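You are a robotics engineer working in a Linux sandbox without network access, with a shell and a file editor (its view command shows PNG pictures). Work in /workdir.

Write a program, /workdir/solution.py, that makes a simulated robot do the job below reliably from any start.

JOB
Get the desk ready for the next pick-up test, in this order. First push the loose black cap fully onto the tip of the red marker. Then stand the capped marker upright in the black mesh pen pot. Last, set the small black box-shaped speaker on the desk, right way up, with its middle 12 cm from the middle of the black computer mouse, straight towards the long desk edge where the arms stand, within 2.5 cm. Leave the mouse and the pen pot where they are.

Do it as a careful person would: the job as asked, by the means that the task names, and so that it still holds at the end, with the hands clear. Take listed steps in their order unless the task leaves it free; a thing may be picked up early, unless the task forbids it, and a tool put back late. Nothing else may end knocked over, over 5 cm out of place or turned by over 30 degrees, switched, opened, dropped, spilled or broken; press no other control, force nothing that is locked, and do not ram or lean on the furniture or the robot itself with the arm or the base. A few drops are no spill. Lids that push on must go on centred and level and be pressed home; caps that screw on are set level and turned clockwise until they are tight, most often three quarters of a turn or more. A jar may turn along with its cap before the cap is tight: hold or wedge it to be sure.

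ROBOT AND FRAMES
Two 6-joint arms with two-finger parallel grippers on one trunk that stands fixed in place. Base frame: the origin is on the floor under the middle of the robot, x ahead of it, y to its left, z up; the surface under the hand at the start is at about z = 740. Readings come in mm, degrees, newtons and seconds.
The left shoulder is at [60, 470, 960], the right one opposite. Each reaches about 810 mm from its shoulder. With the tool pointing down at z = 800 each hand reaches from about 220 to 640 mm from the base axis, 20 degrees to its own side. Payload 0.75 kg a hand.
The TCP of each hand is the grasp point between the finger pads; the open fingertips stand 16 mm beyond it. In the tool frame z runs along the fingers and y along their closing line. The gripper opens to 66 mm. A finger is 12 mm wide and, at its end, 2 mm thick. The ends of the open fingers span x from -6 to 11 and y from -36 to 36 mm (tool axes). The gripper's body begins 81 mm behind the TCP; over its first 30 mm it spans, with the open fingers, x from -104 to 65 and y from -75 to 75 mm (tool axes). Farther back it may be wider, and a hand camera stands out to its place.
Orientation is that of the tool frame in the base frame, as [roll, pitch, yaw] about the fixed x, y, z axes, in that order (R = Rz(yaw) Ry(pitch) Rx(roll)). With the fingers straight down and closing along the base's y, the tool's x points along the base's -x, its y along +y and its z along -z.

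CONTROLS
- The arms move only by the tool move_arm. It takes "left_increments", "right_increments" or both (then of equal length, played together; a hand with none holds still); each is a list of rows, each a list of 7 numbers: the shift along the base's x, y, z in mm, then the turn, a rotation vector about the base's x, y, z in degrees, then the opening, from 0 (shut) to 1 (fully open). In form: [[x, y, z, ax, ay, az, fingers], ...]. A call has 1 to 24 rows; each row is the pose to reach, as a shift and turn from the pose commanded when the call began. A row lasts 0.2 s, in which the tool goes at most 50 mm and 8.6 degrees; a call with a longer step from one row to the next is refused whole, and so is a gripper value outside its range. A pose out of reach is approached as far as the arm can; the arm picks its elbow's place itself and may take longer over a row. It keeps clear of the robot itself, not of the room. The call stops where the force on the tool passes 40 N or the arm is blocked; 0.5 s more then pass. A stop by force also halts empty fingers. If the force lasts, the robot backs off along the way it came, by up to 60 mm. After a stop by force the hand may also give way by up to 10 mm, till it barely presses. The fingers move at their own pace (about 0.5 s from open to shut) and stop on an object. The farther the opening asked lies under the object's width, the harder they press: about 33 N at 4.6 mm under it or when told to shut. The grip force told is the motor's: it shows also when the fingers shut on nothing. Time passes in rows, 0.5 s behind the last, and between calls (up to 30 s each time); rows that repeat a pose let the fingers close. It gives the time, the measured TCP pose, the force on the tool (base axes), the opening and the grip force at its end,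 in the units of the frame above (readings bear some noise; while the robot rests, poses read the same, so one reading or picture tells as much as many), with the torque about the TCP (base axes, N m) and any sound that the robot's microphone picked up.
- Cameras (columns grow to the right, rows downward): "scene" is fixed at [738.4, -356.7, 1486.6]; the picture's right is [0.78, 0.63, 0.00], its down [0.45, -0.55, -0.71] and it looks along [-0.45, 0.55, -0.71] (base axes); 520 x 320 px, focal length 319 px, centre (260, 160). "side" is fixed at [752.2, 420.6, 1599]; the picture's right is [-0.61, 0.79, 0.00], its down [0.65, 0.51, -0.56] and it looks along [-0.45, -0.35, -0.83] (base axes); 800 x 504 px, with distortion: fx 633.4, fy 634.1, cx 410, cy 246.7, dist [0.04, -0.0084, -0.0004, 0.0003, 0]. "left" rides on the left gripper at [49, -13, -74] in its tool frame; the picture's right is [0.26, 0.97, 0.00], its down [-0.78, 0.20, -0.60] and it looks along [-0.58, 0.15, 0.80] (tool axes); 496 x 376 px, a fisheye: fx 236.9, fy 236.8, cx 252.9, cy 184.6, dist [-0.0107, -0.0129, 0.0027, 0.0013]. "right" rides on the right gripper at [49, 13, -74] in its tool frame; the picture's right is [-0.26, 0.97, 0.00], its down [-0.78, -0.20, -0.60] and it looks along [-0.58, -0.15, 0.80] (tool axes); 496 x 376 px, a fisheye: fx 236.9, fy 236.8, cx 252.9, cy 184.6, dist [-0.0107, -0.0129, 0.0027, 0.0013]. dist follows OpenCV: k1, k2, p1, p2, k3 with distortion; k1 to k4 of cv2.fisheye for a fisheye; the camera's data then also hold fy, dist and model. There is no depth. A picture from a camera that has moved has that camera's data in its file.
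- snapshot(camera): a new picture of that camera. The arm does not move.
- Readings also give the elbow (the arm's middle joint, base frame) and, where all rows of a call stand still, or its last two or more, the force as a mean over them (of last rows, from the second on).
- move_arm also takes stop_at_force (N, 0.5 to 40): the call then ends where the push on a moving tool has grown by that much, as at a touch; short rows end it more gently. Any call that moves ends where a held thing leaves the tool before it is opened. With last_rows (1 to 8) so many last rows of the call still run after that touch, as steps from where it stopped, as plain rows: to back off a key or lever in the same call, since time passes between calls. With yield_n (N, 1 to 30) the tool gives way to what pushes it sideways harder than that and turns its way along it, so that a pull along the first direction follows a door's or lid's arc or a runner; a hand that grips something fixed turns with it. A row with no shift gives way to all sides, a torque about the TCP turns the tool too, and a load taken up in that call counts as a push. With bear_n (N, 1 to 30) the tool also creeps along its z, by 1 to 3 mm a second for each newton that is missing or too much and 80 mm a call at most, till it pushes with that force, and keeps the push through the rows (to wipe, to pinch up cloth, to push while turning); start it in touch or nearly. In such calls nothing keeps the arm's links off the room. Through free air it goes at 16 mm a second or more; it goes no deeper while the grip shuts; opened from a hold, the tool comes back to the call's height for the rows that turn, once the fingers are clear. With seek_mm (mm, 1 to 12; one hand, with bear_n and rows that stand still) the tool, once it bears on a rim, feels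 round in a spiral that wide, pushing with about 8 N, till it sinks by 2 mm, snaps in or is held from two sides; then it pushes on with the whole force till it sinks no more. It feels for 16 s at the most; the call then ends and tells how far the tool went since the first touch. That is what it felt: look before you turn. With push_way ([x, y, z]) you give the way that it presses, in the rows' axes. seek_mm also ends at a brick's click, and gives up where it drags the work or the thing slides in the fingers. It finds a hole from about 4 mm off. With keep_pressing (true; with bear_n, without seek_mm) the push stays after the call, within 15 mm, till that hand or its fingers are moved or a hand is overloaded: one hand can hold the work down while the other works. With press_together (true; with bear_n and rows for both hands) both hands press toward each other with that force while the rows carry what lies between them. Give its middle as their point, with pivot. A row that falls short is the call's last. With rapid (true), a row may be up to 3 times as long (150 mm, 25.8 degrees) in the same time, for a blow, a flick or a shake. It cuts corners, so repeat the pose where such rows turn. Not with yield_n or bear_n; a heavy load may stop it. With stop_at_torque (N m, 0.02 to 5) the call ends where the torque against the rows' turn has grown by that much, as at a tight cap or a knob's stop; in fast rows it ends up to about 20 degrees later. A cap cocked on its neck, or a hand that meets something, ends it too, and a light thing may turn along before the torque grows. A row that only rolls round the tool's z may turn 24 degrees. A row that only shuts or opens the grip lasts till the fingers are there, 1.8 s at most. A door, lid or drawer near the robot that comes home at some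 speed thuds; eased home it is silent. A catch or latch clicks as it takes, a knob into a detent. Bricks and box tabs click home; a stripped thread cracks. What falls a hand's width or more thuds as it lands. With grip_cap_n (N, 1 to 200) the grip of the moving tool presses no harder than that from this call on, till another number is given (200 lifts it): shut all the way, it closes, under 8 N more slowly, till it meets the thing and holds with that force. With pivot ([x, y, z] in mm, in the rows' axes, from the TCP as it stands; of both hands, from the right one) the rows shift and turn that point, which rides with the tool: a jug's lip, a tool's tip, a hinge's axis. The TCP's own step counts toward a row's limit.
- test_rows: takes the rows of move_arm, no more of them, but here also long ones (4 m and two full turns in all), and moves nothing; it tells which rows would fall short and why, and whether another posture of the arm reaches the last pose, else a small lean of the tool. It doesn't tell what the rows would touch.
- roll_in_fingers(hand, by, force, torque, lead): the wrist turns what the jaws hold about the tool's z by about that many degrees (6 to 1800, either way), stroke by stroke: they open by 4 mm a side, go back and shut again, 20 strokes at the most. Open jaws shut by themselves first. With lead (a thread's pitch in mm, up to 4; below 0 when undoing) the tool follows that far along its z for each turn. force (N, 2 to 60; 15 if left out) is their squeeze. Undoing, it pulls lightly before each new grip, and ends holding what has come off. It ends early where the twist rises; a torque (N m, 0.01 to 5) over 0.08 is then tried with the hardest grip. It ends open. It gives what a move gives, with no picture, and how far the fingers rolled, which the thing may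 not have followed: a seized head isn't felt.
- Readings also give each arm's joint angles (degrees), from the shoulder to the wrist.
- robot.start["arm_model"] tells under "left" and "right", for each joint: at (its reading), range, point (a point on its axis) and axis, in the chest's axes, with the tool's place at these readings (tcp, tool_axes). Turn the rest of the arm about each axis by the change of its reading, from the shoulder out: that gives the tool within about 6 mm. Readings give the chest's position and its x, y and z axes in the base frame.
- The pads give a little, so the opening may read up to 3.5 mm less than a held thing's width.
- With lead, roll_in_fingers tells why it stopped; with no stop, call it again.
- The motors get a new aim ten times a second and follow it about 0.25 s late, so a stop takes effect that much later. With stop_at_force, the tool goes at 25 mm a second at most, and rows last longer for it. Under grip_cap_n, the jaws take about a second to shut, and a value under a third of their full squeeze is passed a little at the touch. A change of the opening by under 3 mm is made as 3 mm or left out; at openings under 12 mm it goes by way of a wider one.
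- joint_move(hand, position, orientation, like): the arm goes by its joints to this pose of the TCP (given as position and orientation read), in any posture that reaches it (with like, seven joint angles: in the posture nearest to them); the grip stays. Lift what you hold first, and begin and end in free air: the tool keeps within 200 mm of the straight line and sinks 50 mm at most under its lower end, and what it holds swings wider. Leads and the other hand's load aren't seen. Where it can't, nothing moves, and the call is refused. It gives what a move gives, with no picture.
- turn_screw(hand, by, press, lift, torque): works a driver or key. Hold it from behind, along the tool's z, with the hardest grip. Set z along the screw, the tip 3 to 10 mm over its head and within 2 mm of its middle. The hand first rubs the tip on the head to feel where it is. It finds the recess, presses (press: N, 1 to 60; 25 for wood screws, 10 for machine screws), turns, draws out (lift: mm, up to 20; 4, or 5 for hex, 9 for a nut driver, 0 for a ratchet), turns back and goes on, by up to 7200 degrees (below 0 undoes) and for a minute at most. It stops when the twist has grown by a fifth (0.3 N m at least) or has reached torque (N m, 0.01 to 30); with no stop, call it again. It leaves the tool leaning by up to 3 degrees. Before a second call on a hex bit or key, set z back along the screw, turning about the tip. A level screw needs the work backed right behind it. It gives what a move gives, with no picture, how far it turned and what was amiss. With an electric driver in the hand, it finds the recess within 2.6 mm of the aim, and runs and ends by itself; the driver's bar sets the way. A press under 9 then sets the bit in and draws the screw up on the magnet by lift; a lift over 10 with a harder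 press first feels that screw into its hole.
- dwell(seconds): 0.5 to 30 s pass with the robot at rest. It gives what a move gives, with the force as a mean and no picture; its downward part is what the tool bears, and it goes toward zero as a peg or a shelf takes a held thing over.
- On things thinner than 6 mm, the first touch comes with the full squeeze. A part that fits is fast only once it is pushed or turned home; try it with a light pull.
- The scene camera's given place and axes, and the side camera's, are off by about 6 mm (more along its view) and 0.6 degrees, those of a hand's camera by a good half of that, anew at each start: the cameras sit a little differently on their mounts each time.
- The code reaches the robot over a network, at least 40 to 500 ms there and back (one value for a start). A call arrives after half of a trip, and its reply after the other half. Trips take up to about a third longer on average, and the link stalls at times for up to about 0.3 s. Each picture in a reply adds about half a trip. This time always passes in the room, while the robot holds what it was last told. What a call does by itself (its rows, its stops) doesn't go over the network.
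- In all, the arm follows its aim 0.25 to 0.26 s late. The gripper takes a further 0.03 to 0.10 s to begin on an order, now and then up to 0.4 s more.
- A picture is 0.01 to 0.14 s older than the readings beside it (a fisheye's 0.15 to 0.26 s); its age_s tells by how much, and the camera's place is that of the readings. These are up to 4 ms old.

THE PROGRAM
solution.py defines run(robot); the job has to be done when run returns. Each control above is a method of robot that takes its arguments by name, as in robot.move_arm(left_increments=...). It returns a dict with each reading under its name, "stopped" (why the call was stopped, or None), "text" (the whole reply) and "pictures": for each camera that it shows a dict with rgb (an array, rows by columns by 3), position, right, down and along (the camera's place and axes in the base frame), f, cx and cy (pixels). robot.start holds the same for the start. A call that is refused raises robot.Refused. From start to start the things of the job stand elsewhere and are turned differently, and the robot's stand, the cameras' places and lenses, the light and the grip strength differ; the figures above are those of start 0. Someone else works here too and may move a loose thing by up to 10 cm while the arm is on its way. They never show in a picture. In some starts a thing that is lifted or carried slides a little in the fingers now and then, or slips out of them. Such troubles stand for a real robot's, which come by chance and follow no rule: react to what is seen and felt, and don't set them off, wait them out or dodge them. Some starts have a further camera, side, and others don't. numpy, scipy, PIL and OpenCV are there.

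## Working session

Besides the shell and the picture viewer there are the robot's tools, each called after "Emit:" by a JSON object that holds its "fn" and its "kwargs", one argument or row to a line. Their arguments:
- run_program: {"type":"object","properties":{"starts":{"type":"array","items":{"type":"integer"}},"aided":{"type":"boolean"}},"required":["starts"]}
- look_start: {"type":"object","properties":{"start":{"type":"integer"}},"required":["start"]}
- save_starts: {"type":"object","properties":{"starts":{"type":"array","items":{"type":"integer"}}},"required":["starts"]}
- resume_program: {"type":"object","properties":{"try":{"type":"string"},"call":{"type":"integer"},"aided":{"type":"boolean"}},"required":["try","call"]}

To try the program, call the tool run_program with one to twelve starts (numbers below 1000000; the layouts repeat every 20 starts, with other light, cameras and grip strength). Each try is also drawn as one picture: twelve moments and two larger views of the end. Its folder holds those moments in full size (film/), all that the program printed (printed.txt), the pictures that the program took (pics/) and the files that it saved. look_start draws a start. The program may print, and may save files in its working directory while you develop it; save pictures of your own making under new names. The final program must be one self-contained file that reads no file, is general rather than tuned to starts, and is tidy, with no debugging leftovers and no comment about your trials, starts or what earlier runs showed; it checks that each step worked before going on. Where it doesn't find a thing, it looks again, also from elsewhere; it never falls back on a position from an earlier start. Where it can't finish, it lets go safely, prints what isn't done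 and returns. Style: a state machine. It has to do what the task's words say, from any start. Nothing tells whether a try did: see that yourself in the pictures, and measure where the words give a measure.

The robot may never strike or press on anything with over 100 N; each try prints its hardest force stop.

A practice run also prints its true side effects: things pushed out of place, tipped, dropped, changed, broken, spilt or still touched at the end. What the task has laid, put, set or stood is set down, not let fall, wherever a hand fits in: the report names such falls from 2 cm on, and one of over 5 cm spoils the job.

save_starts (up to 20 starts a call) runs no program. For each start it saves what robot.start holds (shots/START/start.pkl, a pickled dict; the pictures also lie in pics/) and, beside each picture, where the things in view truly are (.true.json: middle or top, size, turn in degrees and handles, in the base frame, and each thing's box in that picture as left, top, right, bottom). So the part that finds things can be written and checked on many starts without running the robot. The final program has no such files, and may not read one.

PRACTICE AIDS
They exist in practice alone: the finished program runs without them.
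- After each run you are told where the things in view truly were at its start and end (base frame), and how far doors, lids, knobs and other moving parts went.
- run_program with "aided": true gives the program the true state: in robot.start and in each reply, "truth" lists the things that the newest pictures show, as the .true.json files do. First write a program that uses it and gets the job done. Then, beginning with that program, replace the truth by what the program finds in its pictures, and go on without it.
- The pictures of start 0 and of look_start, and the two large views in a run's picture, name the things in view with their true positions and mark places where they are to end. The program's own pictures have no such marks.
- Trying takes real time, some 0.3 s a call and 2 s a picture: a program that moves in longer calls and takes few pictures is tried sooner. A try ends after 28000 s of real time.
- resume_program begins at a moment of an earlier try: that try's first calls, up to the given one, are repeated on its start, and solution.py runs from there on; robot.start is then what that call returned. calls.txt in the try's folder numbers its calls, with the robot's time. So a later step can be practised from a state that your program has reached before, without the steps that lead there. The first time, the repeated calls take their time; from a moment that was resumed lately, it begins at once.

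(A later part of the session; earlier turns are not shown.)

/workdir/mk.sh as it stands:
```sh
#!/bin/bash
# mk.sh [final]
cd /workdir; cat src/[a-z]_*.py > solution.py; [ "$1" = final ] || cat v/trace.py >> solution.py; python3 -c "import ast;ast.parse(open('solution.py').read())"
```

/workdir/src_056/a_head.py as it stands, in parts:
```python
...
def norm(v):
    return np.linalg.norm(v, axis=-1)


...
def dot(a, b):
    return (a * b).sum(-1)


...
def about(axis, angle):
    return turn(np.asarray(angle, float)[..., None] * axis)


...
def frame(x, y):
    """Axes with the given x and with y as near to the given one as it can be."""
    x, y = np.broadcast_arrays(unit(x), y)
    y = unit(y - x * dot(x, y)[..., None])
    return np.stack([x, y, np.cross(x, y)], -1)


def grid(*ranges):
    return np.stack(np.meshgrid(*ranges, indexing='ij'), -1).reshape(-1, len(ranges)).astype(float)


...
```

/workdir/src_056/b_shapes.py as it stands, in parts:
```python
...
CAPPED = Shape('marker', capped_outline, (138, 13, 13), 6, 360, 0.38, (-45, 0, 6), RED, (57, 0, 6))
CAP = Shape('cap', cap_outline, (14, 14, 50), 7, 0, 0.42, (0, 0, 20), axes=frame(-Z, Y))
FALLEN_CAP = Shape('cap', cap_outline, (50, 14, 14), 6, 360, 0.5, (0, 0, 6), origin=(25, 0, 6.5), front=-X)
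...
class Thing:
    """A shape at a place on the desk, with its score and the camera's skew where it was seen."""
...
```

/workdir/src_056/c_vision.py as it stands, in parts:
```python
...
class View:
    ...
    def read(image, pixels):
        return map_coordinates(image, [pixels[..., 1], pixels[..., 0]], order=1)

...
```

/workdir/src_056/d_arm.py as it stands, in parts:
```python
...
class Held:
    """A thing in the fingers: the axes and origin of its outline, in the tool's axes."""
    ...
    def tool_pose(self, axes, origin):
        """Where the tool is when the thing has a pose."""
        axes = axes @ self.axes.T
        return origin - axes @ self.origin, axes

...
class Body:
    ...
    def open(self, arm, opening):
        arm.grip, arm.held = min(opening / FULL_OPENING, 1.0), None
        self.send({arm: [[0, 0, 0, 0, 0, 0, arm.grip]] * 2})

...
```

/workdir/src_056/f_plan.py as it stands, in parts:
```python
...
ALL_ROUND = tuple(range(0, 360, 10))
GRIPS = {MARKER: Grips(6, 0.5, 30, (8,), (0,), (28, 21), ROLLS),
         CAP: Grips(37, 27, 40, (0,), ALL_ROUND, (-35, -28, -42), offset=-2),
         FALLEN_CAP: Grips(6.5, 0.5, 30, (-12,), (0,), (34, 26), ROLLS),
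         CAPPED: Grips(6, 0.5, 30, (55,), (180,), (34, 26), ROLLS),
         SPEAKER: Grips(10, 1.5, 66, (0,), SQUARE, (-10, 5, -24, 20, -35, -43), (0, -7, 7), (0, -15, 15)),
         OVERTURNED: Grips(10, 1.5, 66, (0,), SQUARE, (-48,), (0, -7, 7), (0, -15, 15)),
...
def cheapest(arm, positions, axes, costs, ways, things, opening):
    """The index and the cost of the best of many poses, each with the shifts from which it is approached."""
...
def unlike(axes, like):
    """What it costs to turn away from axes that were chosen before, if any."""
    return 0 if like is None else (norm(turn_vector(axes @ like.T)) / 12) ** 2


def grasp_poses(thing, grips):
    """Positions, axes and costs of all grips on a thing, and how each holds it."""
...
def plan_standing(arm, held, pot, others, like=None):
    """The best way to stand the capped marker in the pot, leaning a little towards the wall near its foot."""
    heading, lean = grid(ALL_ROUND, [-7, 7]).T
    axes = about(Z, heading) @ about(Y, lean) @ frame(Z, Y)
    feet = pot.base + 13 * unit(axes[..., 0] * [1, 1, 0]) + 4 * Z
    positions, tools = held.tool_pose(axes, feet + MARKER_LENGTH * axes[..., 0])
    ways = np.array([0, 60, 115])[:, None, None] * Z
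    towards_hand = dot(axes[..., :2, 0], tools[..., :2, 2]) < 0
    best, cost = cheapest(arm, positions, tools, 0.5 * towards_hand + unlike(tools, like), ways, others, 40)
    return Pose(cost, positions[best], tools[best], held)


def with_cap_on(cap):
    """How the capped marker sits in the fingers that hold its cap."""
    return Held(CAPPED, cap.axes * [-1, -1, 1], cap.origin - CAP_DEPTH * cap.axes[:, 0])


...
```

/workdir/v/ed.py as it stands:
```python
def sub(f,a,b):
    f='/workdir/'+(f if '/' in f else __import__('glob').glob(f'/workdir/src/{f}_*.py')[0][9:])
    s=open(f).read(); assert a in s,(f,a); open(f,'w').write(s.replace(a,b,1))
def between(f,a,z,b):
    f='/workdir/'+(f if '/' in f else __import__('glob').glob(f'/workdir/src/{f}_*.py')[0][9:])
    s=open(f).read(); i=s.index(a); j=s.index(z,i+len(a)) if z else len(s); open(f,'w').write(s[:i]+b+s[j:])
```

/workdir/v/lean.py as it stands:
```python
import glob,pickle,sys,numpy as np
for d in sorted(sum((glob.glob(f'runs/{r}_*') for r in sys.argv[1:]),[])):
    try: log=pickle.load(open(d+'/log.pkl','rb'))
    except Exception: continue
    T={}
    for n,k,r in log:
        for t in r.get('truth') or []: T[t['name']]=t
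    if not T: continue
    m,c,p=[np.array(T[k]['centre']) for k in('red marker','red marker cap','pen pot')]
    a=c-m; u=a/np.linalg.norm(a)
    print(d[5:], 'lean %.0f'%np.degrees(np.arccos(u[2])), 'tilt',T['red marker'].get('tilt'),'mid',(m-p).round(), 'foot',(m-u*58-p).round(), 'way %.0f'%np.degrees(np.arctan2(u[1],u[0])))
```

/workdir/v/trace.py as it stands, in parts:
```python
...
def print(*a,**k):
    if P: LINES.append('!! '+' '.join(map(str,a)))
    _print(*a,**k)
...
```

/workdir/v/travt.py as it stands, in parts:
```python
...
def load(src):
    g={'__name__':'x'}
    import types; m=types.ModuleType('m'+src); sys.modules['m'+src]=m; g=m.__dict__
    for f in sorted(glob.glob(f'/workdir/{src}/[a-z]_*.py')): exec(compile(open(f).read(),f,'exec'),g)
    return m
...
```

View /workdir/v/a.png

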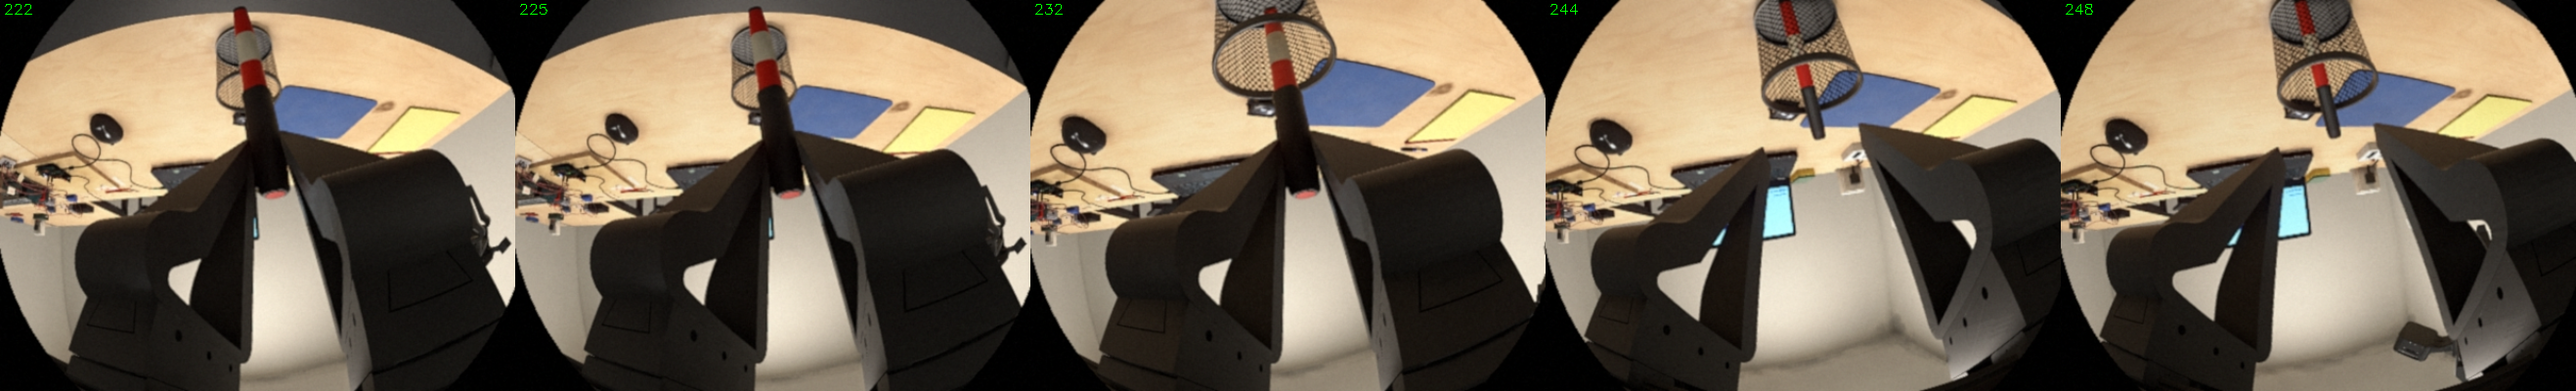

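```bash
cd /workdir; cat > v/rim.py <<'E'
import glob,pickle,sys,numpy as np
out=[]
for d in sorted(sum((glob.glob(f'runs/{r}_*') for r in sys.argv[1:]),[])):
    try: log=pickle.load(open(d+'/log.pkl','rb'))
    except Exception: continue
    T={}; prev=None; rel=None
    for i,(n,k,r) in enumerate(log):
        for t in r.get('truth') or []: T[t['name']]=t
        if not all(k in T for k in('red marker','red marker cap','pen pot')): continue
        m,c,p=[np.array(T[k]['centre']) for k in('red marker','red marker cap','pen pot')]
        if n=='move_arm' and np.linalg.norm((m-p)[:2])<40 and m[2]<825 and c[2]>835 and rel is None:
            if min(r['left_opening'],r['right_opening'])>20: rel=prev
            prev=(m,c,p,i)
    if rel is None: continue
    e=(c-m)/np.linalg.norm(c-m)
    m,c,p,i=rel; u=(c-m)/np.linalg.norm(c-m); foot=m-63*u-p; rim=m+u*(838-m[2])/u[2]-p
    out.append((np.linalg.norm(foot[:2]),np.linalg.norm(rim[:2]),np.degrees(np.arccos(u[2])),m[2],np.degrees(np.arccos(e[2]))))
    print(d[5:],'foot %.0f rim %.0f lean %.0f z %.0f end %.0f'%out[-1],end=' | ' if len(out)%3 else '\n')
o=np.array(out); print(); print(o.mean(0).round(1),o.std(0).round(1))
E
python3 v/rim.py 04[1-9] 05[0-6]; python3 v/lean.py 0[0-3]? 04[0-8] | awk '{print $3}' | sort -n | uniq -c | tr '\n' ';'
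```

```text
041_start40 foot 15 rim 18 lean 3 z 807 end 0 | 041_start41 foot 13 rim 29 lean 10 z 809 end 11 | 041_start46 foot 13 rim 19 lean 4 z 807 end 0
041_start52 foot 8 rim 18 lean 7 z 811 end 13 | 041_start58 foot 15 rim 30 lean 9 z 807 end 9 | 041_start59 foot 11 rim 19 lean 5 z 807 end 12
041_start61 foot 10 rim 26 lean 10 z 809 end 11 | 041_start62 foot 9 rim 16 lean 4 z 807 end 0 | 041_start63 foot 15 rim 21 lean 4 z 807 end 0
041_start64 foot 13 rim 20 lean 4 z 807 end 11 | 041_start65 foot 9 rim 18 lean 6 z 807 end 13 | 042_start52 foot 11 rim 22 lean 7 z 808 end 11
042_start60 foot 12 rim 19 lean 5 z 811 end 10 | 042_start62 foot 15 rim 22 lean 4 z 807 end 10 | 042_start63 foot 13 rim 21 lean 5 z 807 end 10
042_start66 foot 12 rim 19 lean 5 z 807 end 12 | 042_start67 foot 13 rim 19 lean 4 z 808 end 11 | 042_start68 foot 10 rim 20 lean 6 z 808 end 12
042_start69 foot 14 rim 23 lean 6 z 807 end 9 | 042_start70 foot 13 rim 21 lean 5 z 807 end 10 | 042_start71 foot 13 rim 20 lean 5 z 807 end 10
042_start73 foot 11 rim 19 lean 5 z 808 end 12 | 042_start74 foot 9 rim 20 lean 7 z 808 end 13 | 043_start68 foot 10 rim 17 lean 5 z 807 end 12
043_start72 foot 11 rim 20 lean 5 z 810 end 12 | 043_start75 foot 9 rim 17 lean 5 z 807 end 0 | 043_start76 foot 11 rim 18 lean 5 z 807 end 12
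043_start77 foot 13 rim 22 lean 6 z 807 end 11 | 043_start78 foot 14 rim 29 lean 9 z 807 end 9 | 043_start79 foot 12 rim 20 lean 5 z 807 end 10
043_start80 foot 11 rim 18 lean 5 z 809 end 12 | 043_start82 foot 15 rim 22 lean 5 z 807 end 10 | 043_start83 foot 13 rim 18 lean 3 z 807 end 0
043_start84 foot 13 rim 20 lean 5 z 807 end 10 | 044_start81 foot 14 rim 29 lean 9 z 807 end 9 | 045_start85 foot 12 rim 18 lean 3 z 807 end 0
045_start86 foot 14 rim 18 lean 3 z 808 end 0 | 045_start87 foot 13 rim 21 lean 5 z 807 end 10 | 045_start88 foot 12 rim 18 lean 3 z 807 end 1
045_start89 foot 14 rim 19 lean 4 z 807 end 11 | 045_start90 foot 15 rim 21 lean 3 z 807 end 0 | 045_start91 foot 11 rim 20 lean 6 z 807 end 10
045_start92 foot 10 rim 20 lean 6 z 807 end 12 | 045_start93 foot 13 rim 19 lean 4 z 807 end 28 | 045_start94 foot 4 rim 27 lean 14 z 806 end 15
045_start95 foot 13 rim 21 lean 5 z 807 end 11 | 047_start93 foot 13 rim 19 lean 4 z 807 end 0 | 048_start100 foot 8 rim 18 lean 6 z 810 end 15
048_start101 foot 13 rim 29 lean 10 z 808 end 10 | 048_start102 foot 12 rim 18 lean 3 z 807 end 0 | 048_start103 foot 9 rim 29 lean 12 z 807 end 12
048_start104 foot 14 rim 21 lean 4 z 807 end 0 | 048_start105 foot 11 rim 22 lean 7 z 807 end 12 | 048_start106 foot 10 rim 18 lean 5 z 809 end 12
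048_start81 foot 12 rim 29 lean 11 z 807 end 11 | 048_start96 foot 9 rim 17 lean 5 z 809 end 13 | 048_start98 foot 10 rim 27 lean 11 z 807 end 12
048_start99 foot 12 rim 19 lean 5 z 807 end 0 | 049_start100 foot 11 rim 20 lean 6 z 807 end 12 | 049_start107 foot 12 rim 20 lean 5 z 808 end 12
049_start108 foot 9 rim 18 lean 6 z 811 end 12 | 049_start110 foot 14 rim 21 lean 4 z 807 end 0 | 049_start111 foot 13 rim 22 lean 6 z 807 end 11
049_start112 foot 7 rim 17 lean 6 z 808 end 14 | 049_start113 foot 14 rim 19 lean 3 z 809 end 0 | 049_start114 foot 11 rim 20 lean 6 z 807 end 12
049_start116 foot 13 rim 22 lean 6 z 807 end 11 | 049_start117 foot 12 rim 21 lean 6 z 807 end 11 | 049_start118 foot 13 rim 29 lean 10 z 811 end 10
049_start97 foot 9 rim 22 lean 8 z 807 end 12 | 051_start121 foot 13 rim 20 lean 4 z 808 end 11 | 052_start132 foot 5 rim 16 lean 7 z 807 end 15
052_start133 foot 11 rim 17 lean 3 z 807 end 0 | 052_start134 foot 10 rim 29 lean 12 z 807 end 12 | 052_start135 foot 6 rim 27 lean 12 z 807 end 15
052_start137 foot 11 rim 21 lean 6 z 807 end 10 | 052_start139 foot 15 rim 21 lean 4 z 807 end 9 | 052_start140 foot 13 rim 16 lean 3 z 807 end 0
052_start141 foot 11 rim 29 lean 11 z 807 end 11 | 052_start153 foot 13 rim 18 lean 3 z 807 end 0 | 052_start157 foot 9 rim 18 lean 6 z 807 end 12
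052_start181 foot 12 rim 29 lean 11 z 807 end 11 | 053_start135 foot 9 rim 17 lean 5 z 807 end 11 | 053_start153 foot 12 rim 20 lean 5 z 807 end 10
053_start161 foot 15 rim 28 lean 9 z 811 end 9 | 053_start201 foot 11 rim 27 lean 10 z 807 end 11 | 053_start202 foot 13 rim 19 lean 4 z 807 end 0
053_start203 foot 12 rim 20 lean 5 z 807 end 10 | 053_start204 foot 9 rim 19 lean 6 z 808 end 12 | 053_start205 foot 12 rim 21 lean 6 z 808 end 10
053_start206 foot 11 rim 17 lean 4 z 807 end 0 | 053_start213 foot 14 rim 19 lean 3 z 807 end 0 | 053_start217 foot 11 rim 21 lean 6 z 807 end 10
053_start97 foot 15 rim 20 lean 3 z 807 end 0 | 056_start260 foot 10 rim 19 lean 6 z 809 end 12 | 056_start261 foot 10 rim 28 lean 12 z 808 end 11
056_start263 foot 17 rim 23 lean 4 z 807 end 8 | 056_start264 foot 14 rim 21 lean 5 z 807 end 0 | 056_start266 foot 9 rim 19 lean 7 z 808 end 12
056_start268 foot 11 rim 20 lean 5 z 807 end 12 | 056_start269 foot 12 rim 22 lean 6 z 807 end 10 | 056_start271 foot 13 rim 19 lean 5 z 807 end 11
056_start273 foot 14 rim 20 lean 3 z 808 end 3 | 056_start274 foot 14 rim 31 lean 11 z 814 end 33 | 056_start277 foot 9 rim 20 lean 7 z 808 end 13
056_start278 foot 16 rim 29 lean 8 z 807 end 9 | 
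[ 11.8  21.2   5.9 807.6   9. ] [2.3 3.9 2.6 1.2 5.7]Traceback (most recent call last):
  File "/workdir/v/lean.py", line 6, in <module>
    for n,k,r in log:
        ^^^^^
ValueError: not enough values to unpack (expected 3, got 2)
```

```bash
cd /workdir; python3 - <<'E'
exec(open('/workdir/v/ed.py').read())
sub('f','''    """The best way to stand the capped marker in the pot, leaning a little towards the wall near its foot."""
    heading, lean = grid(ALL_ROUND, [-7, 7]).T
    axes = about(Z, heading) @ about(Y, lean) @ frame(Z, Y)
''','''    """The best way to stand the capped marker in the pot, leaning a little towards the wall near its foot.

    It is given less lean towards the hand than away from it, so that the cap's edge stays clear of the rim.
    """
    heading, lean = grid(ALL_ROUND, [-7, 3]).T
    axes = about(Z, heading) @ about(Y, lean * np.sign(held.axes[2, 2])) @ frame(Z, Y)
''')
sub('f','''    towards_hand = dot(axes[..., :2, 0], tools[..., :2, 2]) < 0
    best, cost = cheapest(arm, positions, tools, 0.5 * towards_hand + unlike(tools, like), ways, others, 40)
''','''    best, cost = cheapest(arm, positions, tools, 0.5 * (lean > 0) + unlike(tools, like), ways, others, 40)
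''')
E
diff -r src src_056; cat > /tmp/t.py <<'E'
import glob
for f in sorted(glob.glob('/workdir/src/[a-h]_*.py')): exec(compile(open(f).read(),f,'exec'))
for shape in (CAP,CAPPED,FALLEN_CAP):
    p,a,c,ha,ho=grasp_poses(Thing(shape,np.array([400,0,740.]),0),GRIPS[shape])
    for k in (0,len(p)//2,len(p)-1):
        held=Held(shape,ha[k],ho[k])
        if shape is not CAPPED: held=with_cap_on(held)
        lean=np.array([-7,3.]); axes=about(Z,0*lean)@about(Y,lean*np.sign(held.axes[2,2]))@frame(Z,Y)
        pos,tools=held.tool_pose(axes,np.zeros((2,3)))
        print(shape.name,held.axes[2].round(2),'towards',dot(axes[...,:2,0],tools[...,:2,2])<0)
E
python3 /tmp/t.py
```

```text
diff -r src/f_plan.py src_056/f_plan.py
165,170c165,167
<     """The best way to stand the capped marker in the pot, leaning a little towards the wall near its foot.
< 
<     It is given less lean towards the hand than away from it, so that the cap's edge stays clear of the rim.
<     """
<     heading, lean = grid(ALL_ROUND, [-7, 3]).T
<     axes = about(Z, heading) @ about(Y, lean * np.sign(held.axes[2, 2])) @ frame(Z, Y)
---
>     """The best way to stand the capped marker in the pot, leaning a little towards the wall near its foot."""
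>     heading, lean = grid(ALL_ROUND, [-7, 7]).T
>     axes = about(Z, heading) @ about(Y, lean) @ frame(Z, Y)
174c171,172
<     best, cost = cheapest(arm, positions, tools, 0.5 * (lean > 0) + unlike(tools, like), ways, others, 40)
---
>     towards_hand = dot(axes[..., :2, 0], tools[..., :2, 2]) < 0
>     best, cost = cheapest(arm, positions, tools, 0.5 * towards_hand + unlike(tools, like), ways, others, 40)
cap [-0.82 -0.   -0.57] towards [False  True]
cap [-0.82 -0.   -0.57] towards [False  True]
cap [-0.74  0.   -0.67] towards [False  True]
marker [-0.56  0.   -0.83] towards [False  True]
marker [-0.44  0.   -0.9 ] towards [False  True]
marker [-0.44  0.   -0.9 ] towards [False  True]
cap [-0.56 -0.   -0.83] towards [False  True]
cap [-0.44 -0.   -0.9 ] towards [False  True]
cap [-0.44 -0.   -0.9 ] towards [False  True]
```

```bash
cd /workdir; SRC=src_056 python3 v/raw.py 056_start274 54 81 | cut -c1-170; python3 v/tr.py 056_start274 'red marker' 50 84; python3 v/mont.py 056_start274 58 63 64; grep -n "def travel" -A52 src/d_arm.py; grep -n "^class Held" -A48 src/d_arm.py
```

```text
54 l 6 [420.8  28.3 757.6] q [-48.7  58.1  53.7  -6.5  66.9 -49.7] lag [-0.1  1.4 -2.3 -0.1  1.6 -0.1] F [0.4, -0.7, 3.3] 10.7
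55 l 4 [418.6  29.5 775.2] q [-48.7  56.7  53.   -6.6  70.  -49.7] lag [-0.1 -1.3 -2.7  0.3  1.5 -0.5] F [1.9, -3.0, -9.4] 10.7
59 l 24 [525.1 158.9 834.3] q [-32.8  47.6  58.8  -2.8  70.8 -33.6] lag [-0.  -1.7 -1.5  0.5  0.8 -0.1] F [9.0, -6.4, -6.4] 6.8
60 l 9 [528.1 211.2 796.9] q [-28.3  49.3  62.9  -1.9  70.4 -29.1] lag [-0.3  1.7 -1.9  0.7  1.3 -0.2] F [-8.8, 4.7, 4.7] 6.8
65 l 24 [534.2 210.8 778.6] q [-26.5  61.3  43.8  -5.8  86.9 -27. ] lag [-0.2  2.1 -3.1  0.2  2.  -0.3] F [0.8, -0.5, 3.5] 6.8
66 l 21 [535.  212.2 769.1] q [-25.6  70.   29.3  -8.   97.9 -27.3] lag [-0.3  4.1 -7.6  0.4  4.  -0.5] F [-26.8, 13.1, 4.3] 6.8
67 l 9 [537.5 211.1 772.2] q [-25.6  70.2  28.1  -7.9  98.3 -27.4] lag [ -0.4   5.7 -11.2   0.5   5.9  -0.5] F [10.3, -5.7, 3.8] 6.8
68 l 5 [536.5 209.3 770.5] q [-26.   70.6  27.6  -7.5  98.5 -27. ] lag [ -0.3   7.1 -14.6   0.4   7.7  -0.9] F [13.9, -6.6, 3.2] 6.8
69 l 2 [543.2 208.2 777.7] q [-25.6  70.5  26.2  -7.9  98.4 -27.1] lag [  0.    7.3 -14.8   0.1   7.4  -1. ] F [-25.6, 11.8, 3.9] 6.8
70 l 2 [536.3 213.3 762.9] q [-25.5  70.9  28.6  -7.8  97.6 -27.3] lag [ -0.2   6.9 -15.3   0.4   8.   -0.9] F [18.8, -8.8, 0.5] 6.8
71 l 2 [540.7 208.  777.6] q [-25.7  70.7  26.   -8.1  99.1 -27. ] lag [ -0.4   6.  -13.6   0.3   7.   -0.9] F [-11.8, 6.0, -0.4] 6.8
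72 l 5 [535.9 212.4 767.9] q [-25.7  70.8  27.8  -7.6  98.7 -27.6] lag [ -0.    6.  -13.8   0.4   7.3  -0.7] F [1.4, -1.4, 0.3] 6.8
73 l 9 [537.1 212.7 767.4] q [-25.5  70.9  27.7  -7.8  98.5 -27.3] lag [ -0.2   6.3 -13.7   0.3   7.1  -0.7] F [11.5, -6.2, 1.5] 6.8
74 l 9 [534.5 212.  760.2] q [-25.7  70.9  29.1  -7.8  97.2 -27.1] lag [ -0.3   6.7 -15.1   0.3   8.   -0.8] F [-16.3, 7.8, -1.1] 6.8
75 l 9 [535.1 210.7 759.8] q [-25.7  71.   28.9  -7.9  97.  -27.3] lag [ -0.3   6.9 -14.8   0.4   7.8  -0.8] F [7.1, -3.2, 2.1] 6.8
76 l 9 [537.7 209.7 762.4] q [-25.7  71.   28.4  -7.9  96.9 -27.2] lag [0. 0. 0. 0. 0. 0.] F [13.6, -7.0, 0.7] 6.8 end (1 is at the shoulder); short by 7.0 mm and 1.0 deg
77 l 9 [539.1 211.5 760. ] q [-25.5  70.   30.6  -7.7  95.  -26.7] lag [-0.1  1.8 -2.1 -0.1  1.2  0.1] F [-26.6, 12.4, 5.4] 6.8
78 l 13 [539.6 211.2 759.7] q [-25.5  69.9  30.9  -7.7  94.6 -26.5] lag [-0.2  2.3 -2.4 -0.   1.2 -0.3] F [16.5, -7.4, 7.5] 6.8
79 l 9 [539.3 211.1 766.8] q [-25.6  69.5  30.4  -7.7  95.7 -26.7] lag [-0.2  1.7 -1.9 -0.   1.1 -0.3] F [-22.3, 10.1, 4.1] 6.8
80 l 2 [539.1 211.2 766.5] q [-25.6  69.4  30.6  -7.7  95.6 -26.6] lag [-0.2  1.8 -2.1 -0.   1.3 -0.3] F [15.7, -6.9, -0.5] 29.6
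81 l 24 [542.  218.7 806.7] q [-24.8  64.5  32.6  -7.5  97.8 -26.5] lag [-0.1  0.6 -0.2  0.   0.3 -0.1] F [9.7, -4.5, 1.8] 29.6
red marker 0->50 move_arm [393.  27. 746.] -89.0
red marker 54->55 move_arm [390.  29. 764.] -89.0
red marker 58->59 move_arm [496. 158. 802.] -76.0
red marker 59->60 move_arm [492. 212. 774.] -80.0
red marker 64->65 move_arm [495. 212. 764.] -85.0
red marker 65->66 move_arm [494. 213. 758.] -86.0
red marker 66->67 move_arm [497. 212. 760.] -86.0
red marker 67->68 move_arm [496. 211. 758.] -87.0
red marker 68->69 move_arm [503. 209. 764.] -86.0
red marker 69->70 move_arm [495. 214. 754.] -88.0
red marker 70->71 move_arm [500. 209. 767.] -88.0
red marker 71->72 move_arm [495. 213. 758.] -88.0
red marker 73->74 move_arm [494. 213. 752.] -89.0
red marker 75->76 move_arm [497. 211. 754.] -89.0
red marker 76->77 move_arm [498. 212. 752.] -89.0
red marker 78->79 move_arm [499. 212. 759.] -90.0
red marker 79->80 move_arm [499. 215. 749.] -91.0
353:    def travel(self, arm, position, axes, things, room_at):
354-        """Go by the joints to a pose, clear of the things; over bare desk a load is kept low, in case it slips."""
355-        other = self.other(arm).spheres()
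356-        best = None
357-        for path in arm.paths(arm.solve(position, axes)):
358-            spheres = arm.spheres(np.vstack([arm.joints, path]), max(arm.opening, arm.grip * FULL_OPENING))
359-            floor = DESK - bool(arm.held) * np.clip(room_at(spheres[0]) - 10, 0, 14)
360-            gaps = np.min([gap_to_room(spheres, things), gap_between(spheres, other),
361-                           (spheres[0][..., 2] - spheres[1] - floor).min(-1)], axis=0)
362-            steps = np.arange(len(gaps))
363-            needed = np.minimum(35, np.minimum(gaps[0] + 3 * steps, gaps[-1] + 3 * steps[::-1]) - 4)
364-            spare = (gaps - needed).min()
365-            if best is None or spare > best[0]:
366-                best = spare, path
367-            if spare >= 0:
368-                break
369-        if best[0] < -22:
370-            raise Trouble(f'there is no free way for the {arm.name} hand')
371-        self.follow(arm, best[1])
372-
373-    def touch_down(self, arm, position, axes):
374-        """Lower the tool lightly past a pose till the desk bears it; gives the height at which it does.
375-
376-        Well above the pose, only a large lag or force counts as a touch: a small one may be the joints' friction.
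377-        """
378-        for depth in np.arange(position[2] - arm.position[2] + 5, 19, 4):
379-            before = arm.position[2]
380-            self.glide(arm, position - depth * Z, axes, step=6, free=False)
381-            above, stalled = arm.position[2] - position[2], before - arm.position[2] < 1.5 or depth > 9
382-            felt = above < 9 and (arm.force[2] > 6.5 or depth > 5)
383-            lag = np.clip(6 - depth / 2, 3, 6) if felt else 14
384-            if stalled and (above + depth > lag or arm.force[2] > self.FIRM_PUSH):
385-                return arm.position[2]
386-        raise Trouble(f'the {arm.name} hand has not met the desk')
387-
388-    def rest(self):
389-        """Let the joints stop creeping, and read them anew."""
390-        self.send({arm: [[0, 0, 0, 0, 0, 0, arm.grip]] for arm in self.arms})
391-
392-    def open(self, arm, opening):
393-        arm.grip, arm.held = min(opening / FULL_OPENING, 1.0), None
394-        self.send({arm: [[0, 0, 0, 0, 0, 0, arm.grip]] * 2})
395-
396-    def shut(self, arm):
397-        arm.grip = 0.0
398-        self.send({arm: np.zeros((6, 7))})
399-
400-
36:class Held:
37-    """A thing in the fingers: the axes and origin of its outline, in the tool's axes."""
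38-    shape: Shape
39-    axes: np.ndarray
40-    origin: np.ndarray
41-    as_taken: 'Held' = None
42-    DOUBT = np.array([4, 0.6, 2.5, 5, 0.8])    # of the values that `moved` takes
43-
44-    def moved(self, values):
45-        """Axes and origin after a shift (3 values) and a turn (2) between the pads, which close along y."""
46-        ways = self.axes.T if abs(self.axes[1, 1]) > 0.5 else self.axes.T[[1, 0, 2]]
47-        twist = turn(values[..., 3:5] @ ways[1:])
48-        return twist @ self.axes, PINCH + apply(twist, self.origin - PINCH) + values[..., :3] @ ways
49-
50-    def tool_pose(self, axes, origin):
51-        """Where the tool is when the thing has a pose."""
52-        axes = axes @ self.axes.T
53-        return origin - axes @ self.origin, axes
54-
55-    def fit_for_capping(self):
56-        """Whether the marker or the cap still points out of the fingers, and is held at a good place."""
57-        behind = (self.origin - PAD - 12 * Z) @ self.axes[:, 0]
58-        least, most = (CAP_DEPTH + 6, 75) if self.shape is MARKER else (18, CAP_LENGTH - 3)
59-        return least < behind < most and self.axes[2, 0] > 0.2
60-
61-    def spheres(self):
62-        if self.shape.name == 'speaker':
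63-            centres, radius = grid([-0.5, 0.5], [-0.5, 0.5], [0, 1]) * np.subtract(self.shape.size, 20) + 10 * Z, 12
64-        else:
65-            front = CAP_LENGTH - CAP_DEPTH if self.shape is CAPPED else 0
66-            back = CAP_LENGTH if self.shape.name == 'cap' else MARKER_LENGTH
67-            centres, radius = grid(np.linspace(front - 5, 5 - back, int(back / 8)), [0], [0]), 7
68-        return np.insert(centres @ self.axes.T + self.origin, 3, radius, axis=1)
69-
70-
71-class Arm:
72-    """One arm: its kinematics, its latest readings and what it was last told."""
73-    SLACK = np.array([0.15, 1.0, 0.42, 0.15, 0.18, 0.1])    # what friction holds back of each joint's command
74-    STIFFNESS = np.array([175, 180, 380, 68, 110, 30])      # N m per radian
75-    LIGHT = [0, 3, 4, 5]    # the joints of least friction
76-    ELBOW_OFFSET = 11.3
77-    STRETCHED = 64      # elbow reading under which the arm is nearly straight
78-
79-    def __init__(self, name, start):
80-        model = start['arm_model'][name]
81-        points = np.array(model['point'])
82-        self.name, self.side = name, 1 if name == 'left' else -1
83-        self.shoulder = points[1] + start['chest position'][2] * Z
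84-        self.upper, self.fore = norm(points[3] - points[1]), norm(points[5] - points[3])
```

View /workdir/v/a.png

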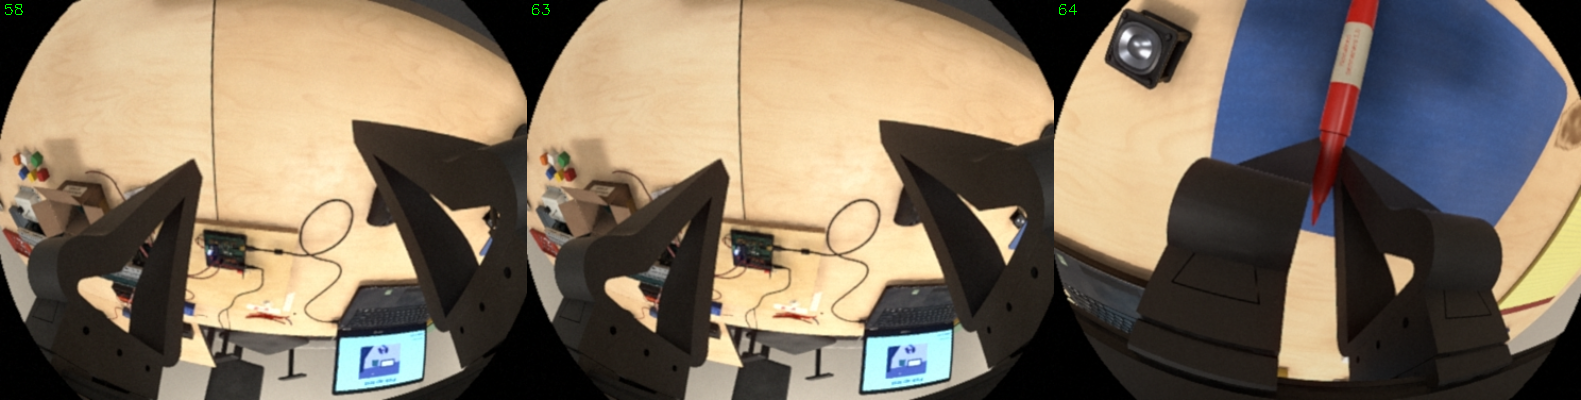

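```bash
cd /workdir; ./mk.sh; cp -r src src_057
```

```text
(no output)
```

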